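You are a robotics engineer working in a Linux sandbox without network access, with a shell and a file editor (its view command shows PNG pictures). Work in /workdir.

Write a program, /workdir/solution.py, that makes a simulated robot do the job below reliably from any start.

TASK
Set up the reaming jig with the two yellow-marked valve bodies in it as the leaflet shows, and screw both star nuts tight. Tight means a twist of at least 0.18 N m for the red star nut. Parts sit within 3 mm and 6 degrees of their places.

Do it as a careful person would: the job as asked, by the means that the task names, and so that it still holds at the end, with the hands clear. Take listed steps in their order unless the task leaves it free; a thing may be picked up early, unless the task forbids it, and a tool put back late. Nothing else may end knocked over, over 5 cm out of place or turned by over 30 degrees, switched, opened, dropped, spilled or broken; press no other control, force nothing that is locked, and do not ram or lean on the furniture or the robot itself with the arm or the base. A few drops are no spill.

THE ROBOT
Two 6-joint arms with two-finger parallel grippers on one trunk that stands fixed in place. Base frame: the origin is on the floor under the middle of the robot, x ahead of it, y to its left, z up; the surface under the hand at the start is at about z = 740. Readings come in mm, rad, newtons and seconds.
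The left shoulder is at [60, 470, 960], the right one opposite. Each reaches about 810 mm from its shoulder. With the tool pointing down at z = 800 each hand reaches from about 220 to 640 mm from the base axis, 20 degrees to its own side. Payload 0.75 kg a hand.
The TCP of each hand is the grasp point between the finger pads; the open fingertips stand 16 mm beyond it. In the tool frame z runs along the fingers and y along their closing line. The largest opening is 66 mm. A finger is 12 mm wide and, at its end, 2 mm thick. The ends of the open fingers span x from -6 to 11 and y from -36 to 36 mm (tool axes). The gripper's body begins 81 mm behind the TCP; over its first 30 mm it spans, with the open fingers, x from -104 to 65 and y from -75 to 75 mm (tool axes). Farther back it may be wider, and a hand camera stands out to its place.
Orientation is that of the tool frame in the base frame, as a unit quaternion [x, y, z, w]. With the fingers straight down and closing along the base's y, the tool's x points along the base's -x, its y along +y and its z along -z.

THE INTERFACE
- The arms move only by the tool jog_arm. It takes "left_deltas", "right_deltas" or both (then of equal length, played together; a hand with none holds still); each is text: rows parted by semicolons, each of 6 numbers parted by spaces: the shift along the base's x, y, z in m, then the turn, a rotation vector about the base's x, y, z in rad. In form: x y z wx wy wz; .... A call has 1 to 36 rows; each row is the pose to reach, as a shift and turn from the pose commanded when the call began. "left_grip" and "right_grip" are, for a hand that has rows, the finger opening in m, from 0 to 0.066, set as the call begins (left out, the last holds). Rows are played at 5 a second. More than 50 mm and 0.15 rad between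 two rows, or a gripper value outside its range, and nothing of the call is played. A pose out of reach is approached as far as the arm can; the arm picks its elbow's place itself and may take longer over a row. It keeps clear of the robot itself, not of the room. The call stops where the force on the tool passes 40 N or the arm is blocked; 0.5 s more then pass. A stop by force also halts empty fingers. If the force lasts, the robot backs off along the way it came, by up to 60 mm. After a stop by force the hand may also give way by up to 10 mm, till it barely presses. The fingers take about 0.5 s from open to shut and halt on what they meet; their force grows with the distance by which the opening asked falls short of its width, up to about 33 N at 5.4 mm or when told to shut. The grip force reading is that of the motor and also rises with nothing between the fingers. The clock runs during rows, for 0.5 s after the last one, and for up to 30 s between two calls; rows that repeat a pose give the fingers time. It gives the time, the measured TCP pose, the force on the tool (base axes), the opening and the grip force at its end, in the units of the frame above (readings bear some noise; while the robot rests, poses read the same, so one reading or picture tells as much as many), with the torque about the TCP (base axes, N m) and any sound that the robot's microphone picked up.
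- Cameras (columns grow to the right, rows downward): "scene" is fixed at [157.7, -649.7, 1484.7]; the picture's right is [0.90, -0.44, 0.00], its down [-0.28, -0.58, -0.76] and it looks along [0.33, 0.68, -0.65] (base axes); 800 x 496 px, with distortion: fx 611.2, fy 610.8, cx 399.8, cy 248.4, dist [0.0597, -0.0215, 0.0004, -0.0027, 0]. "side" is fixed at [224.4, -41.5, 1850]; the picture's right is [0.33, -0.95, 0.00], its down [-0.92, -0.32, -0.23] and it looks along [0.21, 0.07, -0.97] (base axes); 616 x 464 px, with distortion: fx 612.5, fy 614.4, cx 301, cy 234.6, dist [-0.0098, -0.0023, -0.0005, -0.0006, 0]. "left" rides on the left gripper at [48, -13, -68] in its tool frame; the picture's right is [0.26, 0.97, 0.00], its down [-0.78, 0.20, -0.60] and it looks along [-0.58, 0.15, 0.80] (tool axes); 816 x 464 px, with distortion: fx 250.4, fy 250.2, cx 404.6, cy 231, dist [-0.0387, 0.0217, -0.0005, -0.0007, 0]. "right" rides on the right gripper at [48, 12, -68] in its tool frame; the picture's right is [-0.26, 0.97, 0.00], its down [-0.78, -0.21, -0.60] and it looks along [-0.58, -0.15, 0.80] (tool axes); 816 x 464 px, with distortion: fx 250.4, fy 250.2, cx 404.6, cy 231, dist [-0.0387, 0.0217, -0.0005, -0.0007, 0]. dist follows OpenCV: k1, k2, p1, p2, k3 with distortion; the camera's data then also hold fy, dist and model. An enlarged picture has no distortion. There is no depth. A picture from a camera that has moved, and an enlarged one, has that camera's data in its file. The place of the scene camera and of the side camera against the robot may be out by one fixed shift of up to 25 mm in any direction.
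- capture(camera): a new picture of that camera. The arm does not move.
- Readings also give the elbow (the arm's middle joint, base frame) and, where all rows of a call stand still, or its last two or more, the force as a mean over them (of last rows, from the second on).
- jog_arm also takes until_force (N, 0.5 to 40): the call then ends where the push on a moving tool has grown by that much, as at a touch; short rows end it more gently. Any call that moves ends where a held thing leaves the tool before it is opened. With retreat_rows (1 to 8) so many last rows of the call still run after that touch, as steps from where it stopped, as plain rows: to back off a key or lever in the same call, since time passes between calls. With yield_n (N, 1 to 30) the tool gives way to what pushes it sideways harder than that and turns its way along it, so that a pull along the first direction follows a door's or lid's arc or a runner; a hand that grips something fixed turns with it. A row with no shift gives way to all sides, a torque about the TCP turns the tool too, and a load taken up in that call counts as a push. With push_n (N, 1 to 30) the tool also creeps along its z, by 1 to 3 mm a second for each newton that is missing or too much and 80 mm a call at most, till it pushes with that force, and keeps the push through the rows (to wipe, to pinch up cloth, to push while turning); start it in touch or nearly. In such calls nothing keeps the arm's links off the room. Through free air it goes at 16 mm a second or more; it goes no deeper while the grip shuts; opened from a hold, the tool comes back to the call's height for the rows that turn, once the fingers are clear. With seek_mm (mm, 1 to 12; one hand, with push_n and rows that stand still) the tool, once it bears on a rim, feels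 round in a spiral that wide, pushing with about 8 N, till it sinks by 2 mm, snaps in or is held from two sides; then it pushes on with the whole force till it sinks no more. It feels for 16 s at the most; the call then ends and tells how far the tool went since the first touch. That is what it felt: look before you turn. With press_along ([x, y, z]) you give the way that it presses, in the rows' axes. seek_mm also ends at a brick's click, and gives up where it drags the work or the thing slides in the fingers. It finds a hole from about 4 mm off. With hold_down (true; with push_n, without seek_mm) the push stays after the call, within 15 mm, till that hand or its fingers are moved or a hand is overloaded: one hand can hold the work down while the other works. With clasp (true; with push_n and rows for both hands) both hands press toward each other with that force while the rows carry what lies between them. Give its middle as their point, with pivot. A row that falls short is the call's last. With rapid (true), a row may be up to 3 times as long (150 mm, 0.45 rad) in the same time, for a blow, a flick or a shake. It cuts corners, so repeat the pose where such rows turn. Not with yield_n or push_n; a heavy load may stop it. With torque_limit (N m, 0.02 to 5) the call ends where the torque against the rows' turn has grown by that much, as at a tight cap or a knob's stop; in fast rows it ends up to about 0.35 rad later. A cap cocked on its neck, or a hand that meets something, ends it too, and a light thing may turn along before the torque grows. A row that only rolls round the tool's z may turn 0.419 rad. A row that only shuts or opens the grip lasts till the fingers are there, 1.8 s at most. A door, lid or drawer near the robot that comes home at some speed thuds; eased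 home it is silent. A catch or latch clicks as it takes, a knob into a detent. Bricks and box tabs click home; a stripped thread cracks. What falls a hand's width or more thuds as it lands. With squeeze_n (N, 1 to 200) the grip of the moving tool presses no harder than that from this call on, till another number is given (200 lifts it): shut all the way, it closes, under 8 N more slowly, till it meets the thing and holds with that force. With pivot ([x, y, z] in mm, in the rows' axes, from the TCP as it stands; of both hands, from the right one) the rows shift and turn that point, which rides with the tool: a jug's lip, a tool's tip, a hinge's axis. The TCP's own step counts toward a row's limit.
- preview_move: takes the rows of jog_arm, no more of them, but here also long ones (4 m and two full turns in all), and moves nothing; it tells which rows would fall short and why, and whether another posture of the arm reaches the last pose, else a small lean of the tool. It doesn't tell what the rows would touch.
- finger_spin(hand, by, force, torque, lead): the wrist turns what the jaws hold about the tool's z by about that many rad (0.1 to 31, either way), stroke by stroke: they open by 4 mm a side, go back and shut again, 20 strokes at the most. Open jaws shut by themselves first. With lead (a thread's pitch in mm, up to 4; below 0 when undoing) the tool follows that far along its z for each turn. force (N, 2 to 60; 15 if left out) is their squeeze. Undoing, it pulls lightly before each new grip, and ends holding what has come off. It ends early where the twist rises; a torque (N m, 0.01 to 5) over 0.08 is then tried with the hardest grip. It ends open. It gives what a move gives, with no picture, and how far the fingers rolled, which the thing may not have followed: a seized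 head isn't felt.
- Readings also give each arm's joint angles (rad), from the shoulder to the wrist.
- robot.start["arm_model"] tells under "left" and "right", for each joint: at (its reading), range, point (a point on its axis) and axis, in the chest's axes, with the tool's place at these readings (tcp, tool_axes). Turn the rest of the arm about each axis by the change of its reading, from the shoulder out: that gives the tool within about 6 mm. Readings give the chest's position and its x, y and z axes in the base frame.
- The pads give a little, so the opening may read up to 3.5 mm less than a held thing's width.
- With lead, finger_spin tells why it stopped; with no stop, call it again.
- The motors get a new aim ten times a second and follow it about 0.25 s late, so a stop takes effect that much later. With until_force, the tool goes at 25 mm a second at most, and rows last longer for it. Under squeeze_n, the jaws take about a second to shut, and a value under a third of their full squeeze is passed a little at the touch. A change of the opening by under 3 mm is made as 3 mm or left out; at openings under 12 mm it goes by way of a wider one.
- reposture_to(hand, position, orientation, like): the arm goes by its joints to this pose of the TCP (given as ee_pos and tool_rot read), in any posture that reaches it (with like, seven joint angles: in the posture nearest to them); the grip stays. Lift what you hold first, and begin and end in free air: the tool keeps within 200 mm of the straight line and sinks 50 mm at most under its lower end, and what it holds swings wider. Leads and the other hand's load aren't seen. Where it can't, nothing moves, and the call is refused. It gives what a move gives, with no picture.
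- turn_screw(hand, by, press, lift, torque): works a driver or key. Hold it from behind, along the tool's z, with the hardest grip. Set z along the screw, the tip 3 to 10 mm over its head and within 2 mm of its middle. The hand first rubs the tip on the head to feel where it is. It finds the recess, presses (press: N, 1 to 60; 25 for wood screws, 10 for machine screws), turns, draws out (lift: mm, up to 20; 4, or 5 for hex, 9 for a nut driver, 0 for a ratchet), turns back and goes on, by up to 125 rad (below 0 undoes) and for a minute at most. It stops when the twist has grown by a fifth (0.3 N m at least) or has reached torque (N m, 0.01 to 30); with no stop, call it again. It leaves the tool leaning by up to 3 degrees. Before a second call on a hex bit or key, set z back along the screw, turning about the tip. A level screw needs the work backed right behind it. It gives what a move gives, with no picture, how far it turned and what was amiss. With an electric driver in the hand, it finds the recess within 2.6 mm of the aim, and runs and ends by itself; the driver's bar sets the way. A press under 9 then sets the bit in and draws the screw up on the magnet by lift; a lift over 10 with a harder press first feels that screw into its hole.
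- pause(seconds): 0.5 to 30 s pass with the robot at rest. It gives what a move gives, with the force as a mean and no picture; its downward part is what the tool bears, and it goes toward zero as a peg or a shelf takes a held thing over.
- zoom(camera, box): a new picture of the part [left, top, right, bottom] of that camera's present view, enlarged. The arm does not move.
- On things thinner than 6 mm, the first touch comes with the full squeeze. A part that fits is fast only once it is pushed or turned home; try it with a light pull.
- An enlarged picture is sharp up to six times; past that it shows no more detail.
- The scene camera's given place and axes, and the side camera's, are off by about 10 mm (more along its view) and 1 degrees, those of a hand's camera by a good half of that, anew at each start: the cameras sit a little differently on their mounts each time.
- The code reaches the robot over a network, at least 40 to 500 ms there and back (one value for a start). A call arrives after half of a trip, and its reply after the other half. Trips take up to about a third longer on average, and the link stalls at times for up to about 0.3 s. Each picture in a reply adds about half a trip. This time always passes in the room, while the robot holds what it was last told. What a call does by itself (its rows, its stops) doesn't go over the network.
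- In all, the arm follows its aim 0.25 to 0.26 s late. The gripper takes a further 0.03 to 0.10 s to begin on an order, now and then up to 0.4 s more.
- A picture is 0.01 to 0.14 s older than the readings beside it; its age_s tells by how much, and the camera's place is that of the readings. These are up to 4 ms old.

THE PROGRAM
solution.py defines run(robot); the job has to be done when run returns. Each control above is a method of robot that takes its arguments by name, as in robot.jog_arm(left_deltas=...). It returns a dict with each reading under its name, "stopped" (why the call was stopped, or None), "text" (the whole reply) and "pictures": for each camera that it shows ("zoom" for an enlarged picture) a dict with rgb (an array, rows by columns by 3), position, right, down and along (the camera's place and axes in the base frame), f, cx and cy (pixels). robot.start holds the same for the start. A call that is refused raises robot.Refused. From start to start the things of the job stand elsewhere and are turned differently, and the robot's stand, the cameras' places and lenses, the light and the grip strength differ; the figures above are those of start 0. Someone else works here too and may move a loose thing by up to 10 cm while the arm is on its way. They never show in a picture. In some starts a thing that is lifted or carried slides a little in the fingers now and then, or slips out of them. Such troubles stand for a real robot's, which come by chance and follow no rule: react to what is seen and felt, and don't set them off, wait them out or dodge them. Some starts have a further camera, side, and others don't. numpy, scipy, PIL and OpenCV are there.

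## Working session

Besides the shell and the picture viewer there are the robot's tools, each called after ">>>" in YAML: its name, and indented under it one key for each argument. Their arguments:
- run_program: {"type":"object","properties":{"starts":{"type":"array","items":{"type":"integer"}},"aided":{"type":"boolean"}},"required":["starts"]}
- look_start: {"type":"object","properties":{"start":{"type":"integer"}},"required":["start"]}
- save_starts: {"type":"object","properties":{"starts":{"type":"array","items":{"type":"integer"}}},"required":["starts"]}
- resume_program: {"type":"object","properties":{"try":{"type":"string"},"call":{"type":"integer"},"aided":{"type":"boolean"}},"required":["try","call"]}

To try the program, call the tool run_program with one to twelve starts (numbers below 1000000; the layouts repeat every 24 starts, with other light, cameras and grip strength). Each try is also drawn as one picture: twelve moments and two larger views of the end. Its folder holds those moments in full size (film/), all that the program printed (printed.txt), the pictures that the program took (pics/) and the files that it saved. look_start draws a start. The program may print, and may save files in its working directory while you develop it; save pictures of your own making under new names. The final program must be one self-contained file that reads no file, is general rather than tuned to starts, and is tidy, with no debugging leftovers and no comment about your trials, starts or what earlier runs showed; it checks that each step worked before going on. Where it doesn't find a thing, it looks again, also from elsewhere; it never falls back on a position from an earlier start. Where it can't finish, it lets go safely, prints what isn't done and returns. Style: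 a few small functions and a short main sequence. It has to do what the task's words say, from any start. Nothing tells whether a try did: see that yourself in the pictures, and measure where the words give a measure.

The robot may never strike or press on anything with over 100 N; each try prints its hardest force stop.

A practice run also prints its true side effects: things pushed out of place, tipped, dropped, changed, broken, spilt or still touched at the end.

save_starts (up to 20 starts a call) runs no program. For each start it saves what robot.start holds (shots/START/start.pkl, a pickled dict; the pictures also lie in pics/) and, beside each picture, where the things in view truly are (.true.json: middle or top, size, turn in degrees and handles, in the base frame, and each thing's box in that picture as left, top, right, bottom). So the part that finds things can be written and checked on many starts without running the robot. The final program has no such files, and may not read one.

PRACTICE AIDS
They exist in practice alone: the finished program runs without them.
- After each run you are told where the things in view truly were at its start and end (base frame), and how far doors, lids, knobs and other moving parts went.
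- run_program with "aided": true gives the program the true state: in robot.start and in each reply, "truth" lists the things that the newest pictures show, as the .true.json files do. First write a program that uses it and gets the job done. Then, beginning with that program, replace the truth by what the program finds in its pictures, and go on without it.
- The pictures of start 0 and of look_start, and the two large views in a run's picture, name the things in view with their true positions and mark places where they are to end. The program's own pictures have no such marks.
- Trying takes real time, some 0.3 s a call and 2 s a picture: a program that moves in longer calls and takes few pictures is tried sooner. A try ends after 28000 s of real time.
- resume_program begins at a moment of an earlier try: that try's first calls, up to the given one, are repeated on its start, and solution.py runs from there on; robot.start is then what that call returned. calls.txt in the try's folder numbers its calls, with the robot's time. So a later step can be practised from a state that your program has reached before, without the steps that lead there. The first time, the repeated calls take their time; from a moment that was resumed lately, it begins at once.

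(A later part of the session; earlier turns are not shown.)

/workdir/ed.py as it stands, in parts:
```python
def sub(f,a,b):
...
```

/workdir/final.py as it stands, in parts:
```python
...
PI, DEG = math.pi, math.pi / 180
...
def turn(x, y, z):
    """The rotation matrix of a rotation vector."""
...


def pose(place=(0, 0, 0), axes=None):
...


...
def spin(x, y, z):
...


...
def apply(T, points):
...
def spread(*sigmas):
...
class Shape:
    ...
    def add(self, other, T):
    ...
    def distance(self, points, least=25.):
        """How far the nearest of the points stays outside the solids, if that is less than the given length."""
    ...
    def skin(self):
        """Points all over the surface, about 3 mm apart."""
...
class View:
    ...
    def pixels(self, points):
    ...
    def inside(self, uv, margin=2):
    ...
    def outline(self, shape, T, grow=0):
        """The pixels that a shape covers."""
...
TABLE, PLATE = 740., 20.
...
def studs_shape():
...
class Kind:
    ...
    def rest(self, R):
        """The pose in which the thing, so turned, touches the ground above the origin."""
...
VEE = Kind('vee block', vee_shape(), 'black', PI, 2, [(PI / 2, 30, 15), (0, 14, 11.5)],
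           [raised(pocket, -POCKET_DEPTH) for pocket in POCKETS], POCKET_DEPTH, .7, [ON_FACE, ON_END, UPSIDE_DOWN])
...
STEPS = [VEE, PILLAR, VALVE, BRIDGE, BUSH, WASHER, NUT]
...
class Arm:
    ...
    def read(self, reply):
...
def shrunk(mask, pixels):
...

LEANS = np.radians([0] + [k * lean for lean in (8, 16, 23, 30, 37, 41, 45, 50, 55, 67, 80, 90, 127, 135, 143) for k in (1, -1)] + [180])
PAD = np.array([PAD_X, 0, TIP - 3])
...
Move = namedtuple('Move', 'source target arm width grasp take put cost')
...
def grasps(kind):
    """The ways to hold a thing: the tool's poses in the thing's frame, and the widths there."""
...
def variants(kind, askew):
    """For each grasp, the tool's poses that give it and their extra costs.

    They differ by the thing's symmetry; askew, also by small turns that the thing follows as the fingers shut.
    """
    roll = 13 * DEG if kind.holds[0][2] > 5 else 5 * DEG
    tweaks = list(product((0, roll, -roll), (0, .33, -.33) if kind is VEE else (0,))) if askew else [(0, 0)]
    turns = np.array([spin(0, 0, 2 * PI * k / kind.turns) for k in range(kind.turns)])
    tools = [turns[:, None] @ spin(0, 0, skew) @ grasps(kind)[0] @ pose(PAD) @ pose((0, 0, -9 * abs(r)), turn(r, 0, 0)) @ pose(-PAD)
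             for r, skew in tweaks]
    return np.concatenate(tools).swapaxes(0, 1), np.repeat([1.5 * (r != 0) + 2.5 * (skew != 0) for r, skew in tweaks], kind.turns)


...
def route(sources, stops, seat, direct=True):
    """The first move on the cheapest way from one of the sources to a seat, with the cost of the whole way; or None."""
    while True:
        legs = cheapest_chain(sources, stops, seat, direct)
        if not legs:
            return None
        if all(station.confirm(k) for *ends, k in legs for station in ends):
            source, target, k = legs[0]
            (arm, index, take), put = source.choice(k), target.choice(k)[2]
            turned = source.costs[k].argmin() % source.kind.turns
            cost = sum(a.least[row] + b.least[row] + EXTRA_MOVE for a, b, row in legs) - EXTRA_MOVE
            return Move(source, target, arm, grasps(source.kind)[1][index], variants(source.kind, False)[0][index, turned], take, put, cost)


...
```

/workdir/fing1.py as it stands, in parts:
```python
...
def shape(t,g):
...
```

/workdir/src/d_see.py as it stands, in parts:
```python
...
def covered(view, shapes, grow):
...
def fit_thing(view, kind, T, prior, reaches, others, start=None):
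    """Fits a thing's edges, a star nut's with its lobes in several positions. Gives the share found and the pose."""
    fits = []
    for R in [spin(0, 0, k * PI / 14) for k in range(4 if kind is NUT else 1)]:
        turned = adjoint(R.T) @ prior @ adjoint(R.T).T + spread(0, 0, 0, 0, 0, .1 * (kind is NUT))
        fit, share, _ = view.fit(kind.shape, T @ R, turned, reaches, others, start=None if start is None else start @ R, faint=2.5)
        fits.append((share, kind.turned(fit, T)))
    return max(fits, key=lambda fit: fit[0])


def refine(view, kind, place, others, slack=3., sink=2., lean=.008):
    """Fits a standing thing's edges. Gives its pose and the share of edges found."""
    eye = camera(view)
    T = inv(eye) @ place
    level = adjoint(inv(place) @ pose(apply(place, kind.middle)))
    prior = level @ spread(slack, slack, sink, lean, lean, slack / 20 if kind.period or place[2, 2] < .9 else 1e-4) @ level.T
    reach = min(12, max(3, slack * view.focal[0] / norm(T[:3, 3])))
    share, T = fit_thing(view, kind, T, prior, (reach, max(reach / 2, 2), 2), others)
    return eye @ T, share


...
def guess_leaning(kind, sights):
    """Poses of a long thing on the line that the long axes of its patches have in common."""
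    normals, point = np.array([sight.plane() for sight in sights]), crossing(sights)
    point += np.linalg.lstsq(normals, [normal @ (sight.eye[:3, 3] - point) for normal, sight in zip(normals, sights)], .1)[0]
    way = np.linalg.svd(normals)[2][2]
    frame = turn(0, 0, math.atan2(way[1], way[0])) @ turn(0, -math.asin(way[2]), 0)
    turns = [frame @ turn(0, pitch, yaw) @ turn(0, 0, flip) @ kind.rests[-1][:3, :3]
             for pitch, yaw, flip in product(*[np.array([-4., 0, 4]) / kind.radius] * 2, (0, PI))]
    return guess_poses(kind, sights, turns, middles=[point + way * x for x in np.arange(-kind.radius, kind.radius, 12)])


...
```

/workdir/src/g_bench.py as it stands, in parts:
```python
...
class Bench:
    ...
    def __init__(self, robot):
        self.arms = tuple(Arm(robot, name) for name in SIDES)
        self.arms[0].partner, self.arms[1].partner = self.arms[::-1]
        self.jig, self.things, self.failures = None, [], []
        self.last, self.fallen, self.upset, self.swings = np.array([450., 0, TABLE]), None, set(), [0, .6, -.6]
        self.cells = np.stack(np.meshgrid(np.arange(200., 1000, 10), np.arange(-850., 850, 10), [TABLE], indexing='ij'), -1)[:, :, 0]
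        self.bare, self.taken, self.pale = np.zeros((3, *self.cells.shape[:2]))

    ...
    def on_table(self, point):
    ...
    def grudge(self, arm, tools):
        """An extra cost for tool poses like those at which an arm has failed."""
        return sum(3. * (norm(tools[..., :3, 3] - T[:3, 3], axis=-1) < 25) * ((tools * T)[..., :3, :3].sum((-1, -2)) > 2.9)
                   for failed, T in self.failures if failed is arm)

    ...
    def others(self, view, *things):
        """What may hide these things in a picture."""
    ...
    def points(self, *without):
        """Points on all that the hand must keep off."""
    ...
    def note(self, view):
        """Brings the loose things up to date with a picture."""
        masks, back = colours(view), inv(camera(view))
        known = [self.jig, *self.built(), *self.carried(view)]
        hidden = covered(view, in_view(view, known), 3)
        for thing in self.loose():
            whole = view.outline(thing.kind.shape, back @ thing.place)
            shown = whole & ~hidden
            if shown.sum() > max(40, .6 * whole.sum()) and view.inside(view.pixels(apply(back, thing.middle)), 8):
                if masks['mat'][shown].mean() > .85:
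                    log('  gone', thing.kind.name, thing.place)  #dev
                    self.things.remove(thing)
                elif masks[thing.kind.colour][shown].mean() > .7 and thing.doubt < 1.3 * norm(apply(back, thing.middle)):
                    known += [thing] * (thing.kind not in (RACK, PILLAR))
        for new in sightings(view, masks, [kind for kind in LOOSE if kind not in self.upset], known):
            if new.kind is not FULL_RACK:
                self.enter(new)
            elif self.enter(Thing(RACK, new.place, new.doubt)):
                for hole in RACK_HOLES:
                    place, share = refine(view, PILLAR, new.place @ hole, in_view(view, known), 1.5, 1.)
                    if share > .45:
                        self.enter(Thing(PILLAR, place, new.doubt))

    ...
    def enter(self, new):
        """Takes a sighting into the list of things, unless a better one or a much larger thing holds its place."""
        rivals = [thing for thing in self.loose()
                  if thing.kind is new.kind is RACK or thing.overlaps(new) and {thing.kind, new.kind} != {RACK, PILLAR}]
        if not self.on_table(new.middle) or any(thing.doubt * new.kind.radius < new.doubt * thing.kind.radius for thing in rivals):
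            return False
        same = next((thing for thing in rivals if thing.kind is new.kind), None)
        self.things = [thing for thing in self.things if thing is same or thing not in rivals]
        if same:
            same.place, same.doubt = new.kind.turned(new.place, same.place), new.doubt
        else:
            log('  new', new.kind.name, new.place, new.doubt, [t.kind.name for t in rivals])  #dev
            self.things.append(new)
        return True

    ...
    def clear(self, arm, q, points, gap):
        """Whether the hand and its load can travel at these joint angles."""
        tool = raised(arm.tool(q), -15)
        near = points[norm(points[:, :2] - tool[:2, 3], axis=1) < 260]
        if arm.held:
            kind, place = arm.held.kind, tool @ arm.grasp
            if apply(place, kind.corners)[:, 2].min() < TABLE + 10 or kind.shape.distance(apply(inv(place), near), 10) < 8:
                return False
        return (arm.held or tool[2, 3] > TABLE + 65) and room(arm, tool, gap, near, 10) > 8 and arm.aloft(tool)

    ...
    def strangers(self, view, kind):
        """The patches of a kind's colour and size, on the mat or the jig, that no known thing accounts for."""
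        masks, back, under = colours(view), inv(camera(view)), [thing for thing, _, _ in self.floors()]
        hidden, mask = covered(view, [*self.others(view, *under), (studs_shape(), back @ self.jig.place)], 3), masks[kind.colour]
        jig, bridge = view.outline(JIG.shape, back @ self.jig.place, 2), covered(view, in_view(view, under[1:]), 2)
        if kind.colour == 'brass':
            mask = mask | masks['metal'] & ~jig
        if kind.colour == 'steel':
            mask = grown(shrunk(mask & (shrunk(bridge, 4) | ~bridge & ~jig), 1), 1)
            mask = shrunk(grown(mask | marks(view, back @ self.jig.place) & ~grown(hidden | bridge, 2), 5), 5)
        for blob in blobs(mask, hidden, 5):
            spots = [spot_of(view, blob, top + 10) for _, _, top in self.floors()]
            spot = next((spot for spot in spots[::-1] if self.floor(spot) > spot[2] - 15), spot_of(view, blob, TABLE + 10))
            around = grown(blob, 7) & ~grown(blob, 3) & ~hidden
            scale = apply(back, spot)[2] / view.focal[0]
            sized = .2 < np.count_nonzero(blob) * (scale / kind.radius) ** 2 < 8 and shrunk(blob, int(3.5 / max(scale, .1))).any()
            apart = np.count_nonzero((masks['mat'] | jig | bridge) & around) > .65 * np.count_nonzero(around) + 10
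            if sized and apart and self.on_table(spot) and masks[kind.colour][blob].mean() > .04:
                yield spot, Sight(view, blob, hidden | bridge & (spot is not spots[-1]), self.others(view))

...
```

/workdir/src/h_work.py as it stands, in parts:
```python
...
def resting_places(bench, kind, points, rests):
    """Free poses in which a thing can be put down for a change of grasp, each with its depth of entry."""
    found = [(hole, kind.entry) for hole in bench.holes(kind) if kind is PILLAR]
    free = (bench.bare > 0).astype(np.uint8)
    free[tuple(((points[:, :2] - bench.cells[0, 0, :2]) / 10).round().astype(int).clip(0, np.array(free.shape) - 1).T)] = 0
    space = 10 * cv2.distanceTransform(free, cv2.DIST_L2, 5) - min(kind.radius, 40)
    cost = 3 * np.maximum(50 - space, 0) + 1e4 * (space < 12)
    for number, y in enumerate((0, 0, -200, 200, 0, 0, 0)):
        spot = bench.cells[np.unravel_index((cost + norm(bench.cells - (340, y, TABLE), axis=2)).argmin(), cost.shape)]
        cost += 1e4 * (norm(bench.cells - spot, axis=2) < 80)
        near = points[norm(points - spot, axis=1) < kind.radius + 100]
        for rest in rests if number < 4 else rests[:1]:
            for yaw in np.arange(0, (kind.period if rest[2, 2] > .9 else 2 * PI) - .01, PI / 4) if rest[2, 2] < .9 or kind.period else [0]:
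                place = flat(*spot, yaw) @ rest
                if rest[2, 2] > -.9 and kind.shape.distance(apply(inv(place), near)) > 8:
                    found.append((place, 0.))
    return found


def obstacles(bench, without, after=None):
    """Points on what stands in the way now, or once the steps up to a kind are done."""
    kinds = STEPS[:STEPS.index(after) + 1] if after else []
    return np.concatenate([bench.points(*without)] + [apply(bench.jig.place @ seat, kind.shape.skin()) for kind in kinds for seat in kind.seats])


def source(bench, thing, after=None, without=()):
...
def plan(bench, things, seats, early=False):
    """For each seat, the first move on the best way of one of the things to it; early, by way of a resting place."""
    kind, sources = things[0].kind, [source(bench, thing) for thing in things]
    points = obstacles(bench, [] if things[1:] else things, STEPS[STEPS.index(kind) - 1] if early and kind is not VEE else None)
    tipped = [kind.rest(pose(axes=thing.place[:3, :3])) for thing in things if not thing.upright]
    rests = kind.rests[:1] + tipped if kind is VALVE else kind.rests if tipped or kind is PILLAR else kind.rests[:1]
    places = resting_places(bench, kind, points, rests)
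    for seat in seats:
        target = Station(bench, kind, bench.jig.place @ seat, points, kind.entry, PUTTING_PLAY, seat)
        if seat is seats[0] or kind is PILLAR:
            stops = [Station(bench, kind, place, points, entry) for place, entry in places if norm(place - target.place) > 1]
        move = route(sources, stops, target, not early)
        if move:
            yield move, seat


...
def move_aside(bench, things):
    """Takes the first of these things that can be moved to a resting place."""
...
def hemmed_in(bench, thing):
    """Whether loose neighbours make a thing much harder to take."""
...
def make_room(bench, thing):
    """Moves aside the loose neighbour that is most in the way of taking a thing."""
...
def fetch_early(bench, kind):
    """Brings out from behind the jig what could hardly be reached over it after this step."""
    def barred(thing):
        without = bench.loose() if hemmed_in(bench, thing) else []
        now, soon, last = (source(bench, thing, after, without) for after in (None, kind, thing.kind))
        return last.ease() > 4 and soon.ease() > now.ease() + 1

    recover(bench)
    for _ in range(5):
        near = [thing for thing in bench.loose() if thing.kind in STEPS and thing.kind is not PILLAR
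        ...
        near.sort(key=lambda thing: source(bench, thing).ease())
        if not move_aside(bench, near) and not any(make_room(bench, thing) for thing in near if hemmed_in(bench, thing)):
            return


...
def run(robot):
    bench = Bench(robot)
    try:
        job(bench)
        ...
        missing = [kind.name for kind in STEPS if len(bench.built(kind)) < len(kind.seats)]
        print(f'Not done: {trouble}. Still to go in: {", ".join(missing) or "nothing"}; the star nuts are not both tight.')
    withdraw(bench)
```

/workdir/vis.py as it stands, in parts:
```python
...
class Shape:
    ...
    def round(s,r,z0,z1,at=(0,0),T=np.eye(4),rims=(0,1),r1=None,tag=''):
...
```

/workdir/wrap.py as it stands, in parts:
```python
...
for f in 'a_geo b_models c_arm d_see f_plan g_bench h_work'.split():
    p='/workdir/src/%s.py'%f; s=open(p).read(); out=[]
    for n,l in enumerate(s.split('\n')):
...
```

```bash
cd /workdir; python - <<'E'
import sys; sys.path.insert(0,'/workdir')
from ed import sub
sub('g_bench.py','''            whole = view.outline(thing.kind.shape, back @ thing.place)
''','''            whole, seen = view.outline(thing.kind.shape, back @ thing.place), apply(back, thing.middle)
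''')
sub('g_bench.py','view.inside(view.pixels(apply(back, thing.middle)), 8):','view.inside(view.pixels(seen), 8):')
sub('g_bench.py','thing.doubt < 1.3 * norm(apply(back, thing.middle)):','thing.doubt < 1.3 * norm(seen):')
sub('g_bench.py','''            sized = .2 < np.count_nonzero(blob) * (scale / kind.radius) ** 2 < 8 and shrunk(blob, int(3.5 / max(scale, .1))).any()
''','''            size = np.count_nonzero(blob) * (scale / kind.radius) ** 2
            sized = .2 < size < 8 and shrunk(blob, int(3.5 / max(scale, .1))).any()
''')
sub('h_work.py','''    free[tuple(((points[:, :2] - bench.cells[0, 0, :2]) / 10).round().astype(int).clip(0, np.array(free.shape) - 1).T)] = 0
''','''    cells = ((points[:, :2] - bench.cells[0, 0, :2]) / 10).round().astype(int)
    free[tuple(cells.clip(0, np.array(free.shape) - 1).T)] = 0
''')
sub('h_work.py','''        print(f'Not done: {trouble}. Still to go in: {", ".join(missing) or "nothing"}; the star nuts are not both tight.')
''','''        print(f'Not done: {trouble}.')
        print(f'Still to go in: {", ".join(missing) or "nothing"}. The star nuts are not both tight.')
''')
sub('h_work.py','''            for yaw in np.arange(0, (kind.period if rest[2, 2] > .9 else 2 * PI) - .01, PI / 4) if rest[2, 2] < .9 or kind.period else [0]:
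''','''            for yaw in np.arange(0, max(kind.period, .1) if rest[2, 2] > .9 else 2 * PI, PI / 4):
''')
sub('f_plan.py','''            return Move(source, target, arm, grasps(source.kind)[1][index], variants(source.kind, False)[0][index, turned], take, put, cost)
''','''            width, grasp = grasps(source.kind)[1][index], variants(source.kind, False)[0][index, turned]
            return Move(source, target, arm, width, grasp, take, put, cost)
''')
E
python -c "
import numpy as np,math
P=math.pi
print(len(np.arange(0,2*P,P/4)),len(np.arange(0,P,P/4)),np.arange(0,.1,P/4))"; python wrap.py show | cut -c1-125 | awk 'NR%2==0 || /HAND/' | head -50; python wrap.py; python build.py; awk 'length>120' final.py | wc -l
python - <<'E'
import ast,builtins,symtable
src=open('/workdir/final.py').read(); t=symtable.symtable(src,'f','exec')
top={s.get_name() for s in t.get_symbols() if s.is_assigned() or s.is_imported() or s.is_namespace()}
used=set()
def walk(t):
    for s in t.get_symbols():
        if s.is_referenced() and (s.is_global() or t.get_type()=='module'): used.add(s.get_name())
    for c in t.get_children(): walk(c)
walk(t)
print('undefined',used-top-set(dir(builtins))); print('unused',top-used)
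E
```

```text
8 4 [0.]
                   finger(*product((-22, 22), (6, 29), (-77,))))
                 'steel', PI)
            [ON_END, UPSIDE_DOWN])
              .3, [ON_END])
           [ON_END, UPSIDE_DOWN])
                   for a, b in ((self, other), (other, self)))
                       norm(moves[:, 3:], axis=1).max() / .135,
                             start=told @ flat(x, y)))
                                 else start @ R, faint=2.5)
                           else 1e-4) @ level.T
                                          default=(0,) * 4)
                             .1)[0]
                  for sight, (seen, share) in zip(sights, fits)]
                 for wide in (2 * reach, 3 * reach)]
                          for k in (1, -1)] + [180])
                                                                                    turn(r, 0, 0)) @ pose(-PAD)
                                                           kind.turns)
                                     for arm in self.arms])
                                          indexing='ij'), -1)[:, :, 0]
                   for thing in self.things if thing.kind is BRIDGE and thing.upright]
                              axis=-1) < 25) * ((tools * T)[..., :3, :3].sum((-1, -2)) > 2.9)
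                               for height in range(0, 261, 10)])
                                                for thing in rivals):
                                                                                          10) < 8:
                               3), masks[kind.colour]
                        spot_of(view, blob, TABLE + 10))
                       if np.count_nonzero(blob) < 1500]
                  for y in (110, 330, -110, -330) for x in (-130, 110)]
                                           key=lambda stranger: norm(stranger[0] - near))[:2]:
             for x, z, pitch in product((-4, 0, 4), (-4, 0, 4), (-.15, 0, .15))]
            and room(arm, tool, WIDE, points, 8) > 6
               touching=True)
                                                      for kind in kinds for seat in kind.seats])
                       else None)
                     for place, entry in places if norm(place - target.place) > 1]
              for place, entry in resting_places(bench, kind, points, rests)
                                                   for thing in near if hemmed_in(bench, thing)):
                            key=lambda thing: norm(thing.middle - stuck.middle))[:2]:
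1978 lines
0
undefined set()
unused {'run'}
```

```bash
cd /workdir; cat > resub.py <<'E'
import re
def rs(f,a,b):
    """whitespace-insensitive substitution"""
    f='/workdir/src/'+f; s=open(f).read(); pat=r'\s+'.join(map(re.escape,a.split())); m=re.findall(pat,s); assert len(m)==1,(f,a,len(m))
    open(f,'w').write(re.sub(pat,lambda _:b,s))
E
python - <<'E'
import sys; sys.path.insert(0,'/workdir')
from resub import rs
rs('d_see.py',"""fit, share, _ = view.fit(kind.shape, T @ R, turned, reaches, others, start=None if start is None else start @ R, faint=2.5)""",
"""first = (T if start is None else start) @ R
        fit, share, _ = view.fit(kind.shape, T @ R, turned, reaches, others, start=first, faint=2.5)""")
rs('d_see.py',"""prior = level @ spread(slack, slack, sink, lean, lean, slack / 20 if kind.period or place[2, 2] < .9 else 1e-4) @ level.T""",
"""yaw = slack / 20 if kind.period or place[2, 2] < .9 else 1e-4
    prior = level @ spread(slack, slack, sink, lean, lean, yaw) @ level.T""")
rs('d_see.py',"""point += np.linalg.lstsq(normals, [normal @ (sight.eye[:3, 3] - point) for normal, sight in zip(normals, sights)], .1)[0]""",
"""misses = [normal @ (sight.eye[:3, 3] - point) for normal, sight in zip(normals, sights)]
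    point += np.linalg.lstsq(normals, misses, .1)[0]""")
rs('f_plan.py',"""tools = [turns[:, None] @ spin(0, 0, skew) @ grasps(kind)[0] @ pose(PAD) @ pose((0, 0, -9 * abs(r)), turn(r, 0, 0)) @ pose(-PAD)
 for r, skew in tweaks]
 return np.concatenate(tools).swapaxes(0, 1), np.repeat([1.5 * (r != 0) + 2.5 * (skew != 0) for r, skew in tweaks], kind.turns)""",
"""pads = grasps(kind)[0] @ pose(PAD)
    tools = [turns[:, None] @ spin(0, 0, skew) @ pads @ pose((0, 0, -9 * abs(r)), turn(r, 0, 0)) @ pose(-PAD)
             for r, skew in tweaks]
    costs = [1.5 * (r != 0) + 2.5 * (skew != 0) for r, skew in tweaks]
    return np.concatenate(tools).swapaxes(0, 1), np.repeat(costs, kind.turns)""")
rs('f_plan.py',"""LEANS = np.radians([0] + [k * lean for lean in (8, 16, 23, 30, 37, 41, 45, 50, 55, 67, 80, 90, 127, 135, 143) for k in (1, -1)] + [180])""",
"""SLANTS = (8, 16, 23, 30, 37, 41, 45, 50, 55, 67, 80, 90, 127, 135, 143)
LEANS = np.radians([0, *(k * slant for slant in SLANTS for k in (1, -1)), 180])""")
rs('g_bench.py',"""self.cells = np.stack(np.meshgrid(np.arange(200., 1000, 10), np.arange(-850., 850, 10), [TABLE], indexing='ij'), -1)[:, :, 0]""",
"""self.cells = np.array([[(x, y, TABLE) for y in range(-850, 850, 10)] for x in range(200, 1000, 10)])""")
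rs('g_bench.py',"""return sum(3. * (norm(tools[..., :3, 3] - T[:3, 3], axis=-1) < 25) * ((tools * T)[..., :3, :3].sum((-1, -2)) > 2.9)
for failed, T in self.failures if failed is arm)""",
"""def like(T):
            return (norm(tools[..., :3, 3] - T[:3, 3], axis=-1) < 25) & ((tools * T)[..., :3, :3].sum((-1, -2)) > 2.9)
        return sum(3. * like(T) for failed, T in self.failures if failed is arm)""")
rs('g_bench.py',"""if not self.on_table(new.middle) or any(thing.doubt * new.kind.radius < new.doubt * thing.kind.radius for thing in rivals):""",
"""beaten = any(thing.doubt * new.kind.radius < new.doubt * thing.kind.radius for thing in rivals)
        if beaten or not self.on_table(new.middle):""")
rs('g_bench.py',"""if apply(place, kind.corners)[:, 2].min() < TABLE + 10 or kind.shape.distance(apply(inv(place), near), 10) < 8:""",
"""height = apply(place, kind.corners)[:, 2].min() - TABLE
            if height < 10 or kind.shape.distance(apply(inv(place), near), 10) < 8:""")
rs('g_bench.py',"""hidden, mask = covered(view, [*self.others(view, *under), (studs_shape(), back @ self.jig.place)], 3), masks[kind.colour]""",
"""hidden = covered(view, [*self.others(view, *under), (studs_shape(), back @ self.jig.place)], 3)
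        mask = masks[kind.colour]""")
rs('h_work.py',"""return np.concatenate([bench.points(*without)] + [apply(bench.jig.place @ seat, kind.shape.skin()) for kind in kinds for seat in kind.seats])""",
"""coming = [apply(bench.jig.place @ seat, kind.shape.skin()) for kind in kinds for seat in kind.seats]
    return np.concatenate([bench.points(*without), *coming])""")
rs('h_work.py',"""points = obstacles(bench, [] if things[1:] else things, STEPS[STEPS.index(kind) - 1] if early and kind is not VEE else None)""",
"""after = STEPS[STEPS.index(kind) - 1] if early and kind is not VEE else None
    points = obstacles(bench, [] if things[1:] else things, after)""")
rs('h_work.py',"""if not move_aside(bench, near) and not any(make_room(bench, thing) for thing in near if hemmed_in(bench, thing)):""",
"""if not (move_aside(bench, near) or any(make_room(bench, thing) for thing in near if hemmed_in(bench, thing))):""")
E
python build.py; awk 'length>120' final.py; python - <<'E'
import sys,time; sys.path.insert(0,'/workdir')
import final
print('import ok')
E
OMP_NUM_THREADS=1 timeout 300 python t8.py 1 15 | cut -c1-200; cat t28.py | head -20
```

```text
1976 lines
import ok
1 17s n20 
15 24s n21 bloc(596,28)>(410,-10)r c19.6 t45/45; pill(466,251)>(380,90)l c3.8 t0/0
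# finder on recorded examines: t28.py run:bcall:cap,cap,cap:kind ...
from rp import *
from mm import tile
ims=[];names=[]; dev.quiet=True
for a in sys.argv[1:]:
    run,bn,caps,kn=a.split(':'); b=at(run,int(bn)); r=dev.robot; kind=globals()[kn]; sights=[]; spots=[]
    for n in map(int,caps.split(',')):
        name,k,rep=r.log[n]; arm=[x for x in b.arms if x.name==k['camera']][0]; arm.held=None
        arm.read(r.log[n-1][2]); r.n=n-1; view=arm.look(); b.align(view)
        b.things=[t for t in b.things if t.kind is not kind or t.seat is not None or norm(view.pixels(apply(inv(camera(view)),t.middle))-(406,174))>70]
        ss=list(b.strangers(view,kind)); print([(p.round(),np.count_nonzero(s.blob)) for p,s in ss]); spots+=[p for p,s in ss]; ss=[s for p,s in ss]
        sights+=sorted(ss,key=lambda s:norm(centre_of(s.blob)-(406,200)))[:1]
    dev.guesses.clear(); import time; t0=time.time()
    sc,P=pose_from(kind,sights,{b.floor(spots[0]),b.floor(crossing(sights))})
    for g in sorted(dev.guesses,key=lambda g:-g[0])[:3]: print('%.2f'%g[0],g[1],apply(g[2],kind.middle),g[2][:3,2],g[3])
    print("%.0fs"%(time.time()-t0))
    for s in sights: ims.append(draw(s.view,kind.shape,inv(s.eye)@P,max(40,kind.radius*1.2),s.others,240)); names.append('%.2f'%sc)
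tile('view/a.png',ims,6,1.,names)
```

```bash
cd /workdir; cp final.py solution.py; rm -f resume.txt; df -h /workdir | tail -1
```

```text
/dev/vda        252G   13G   69G  16% /
```

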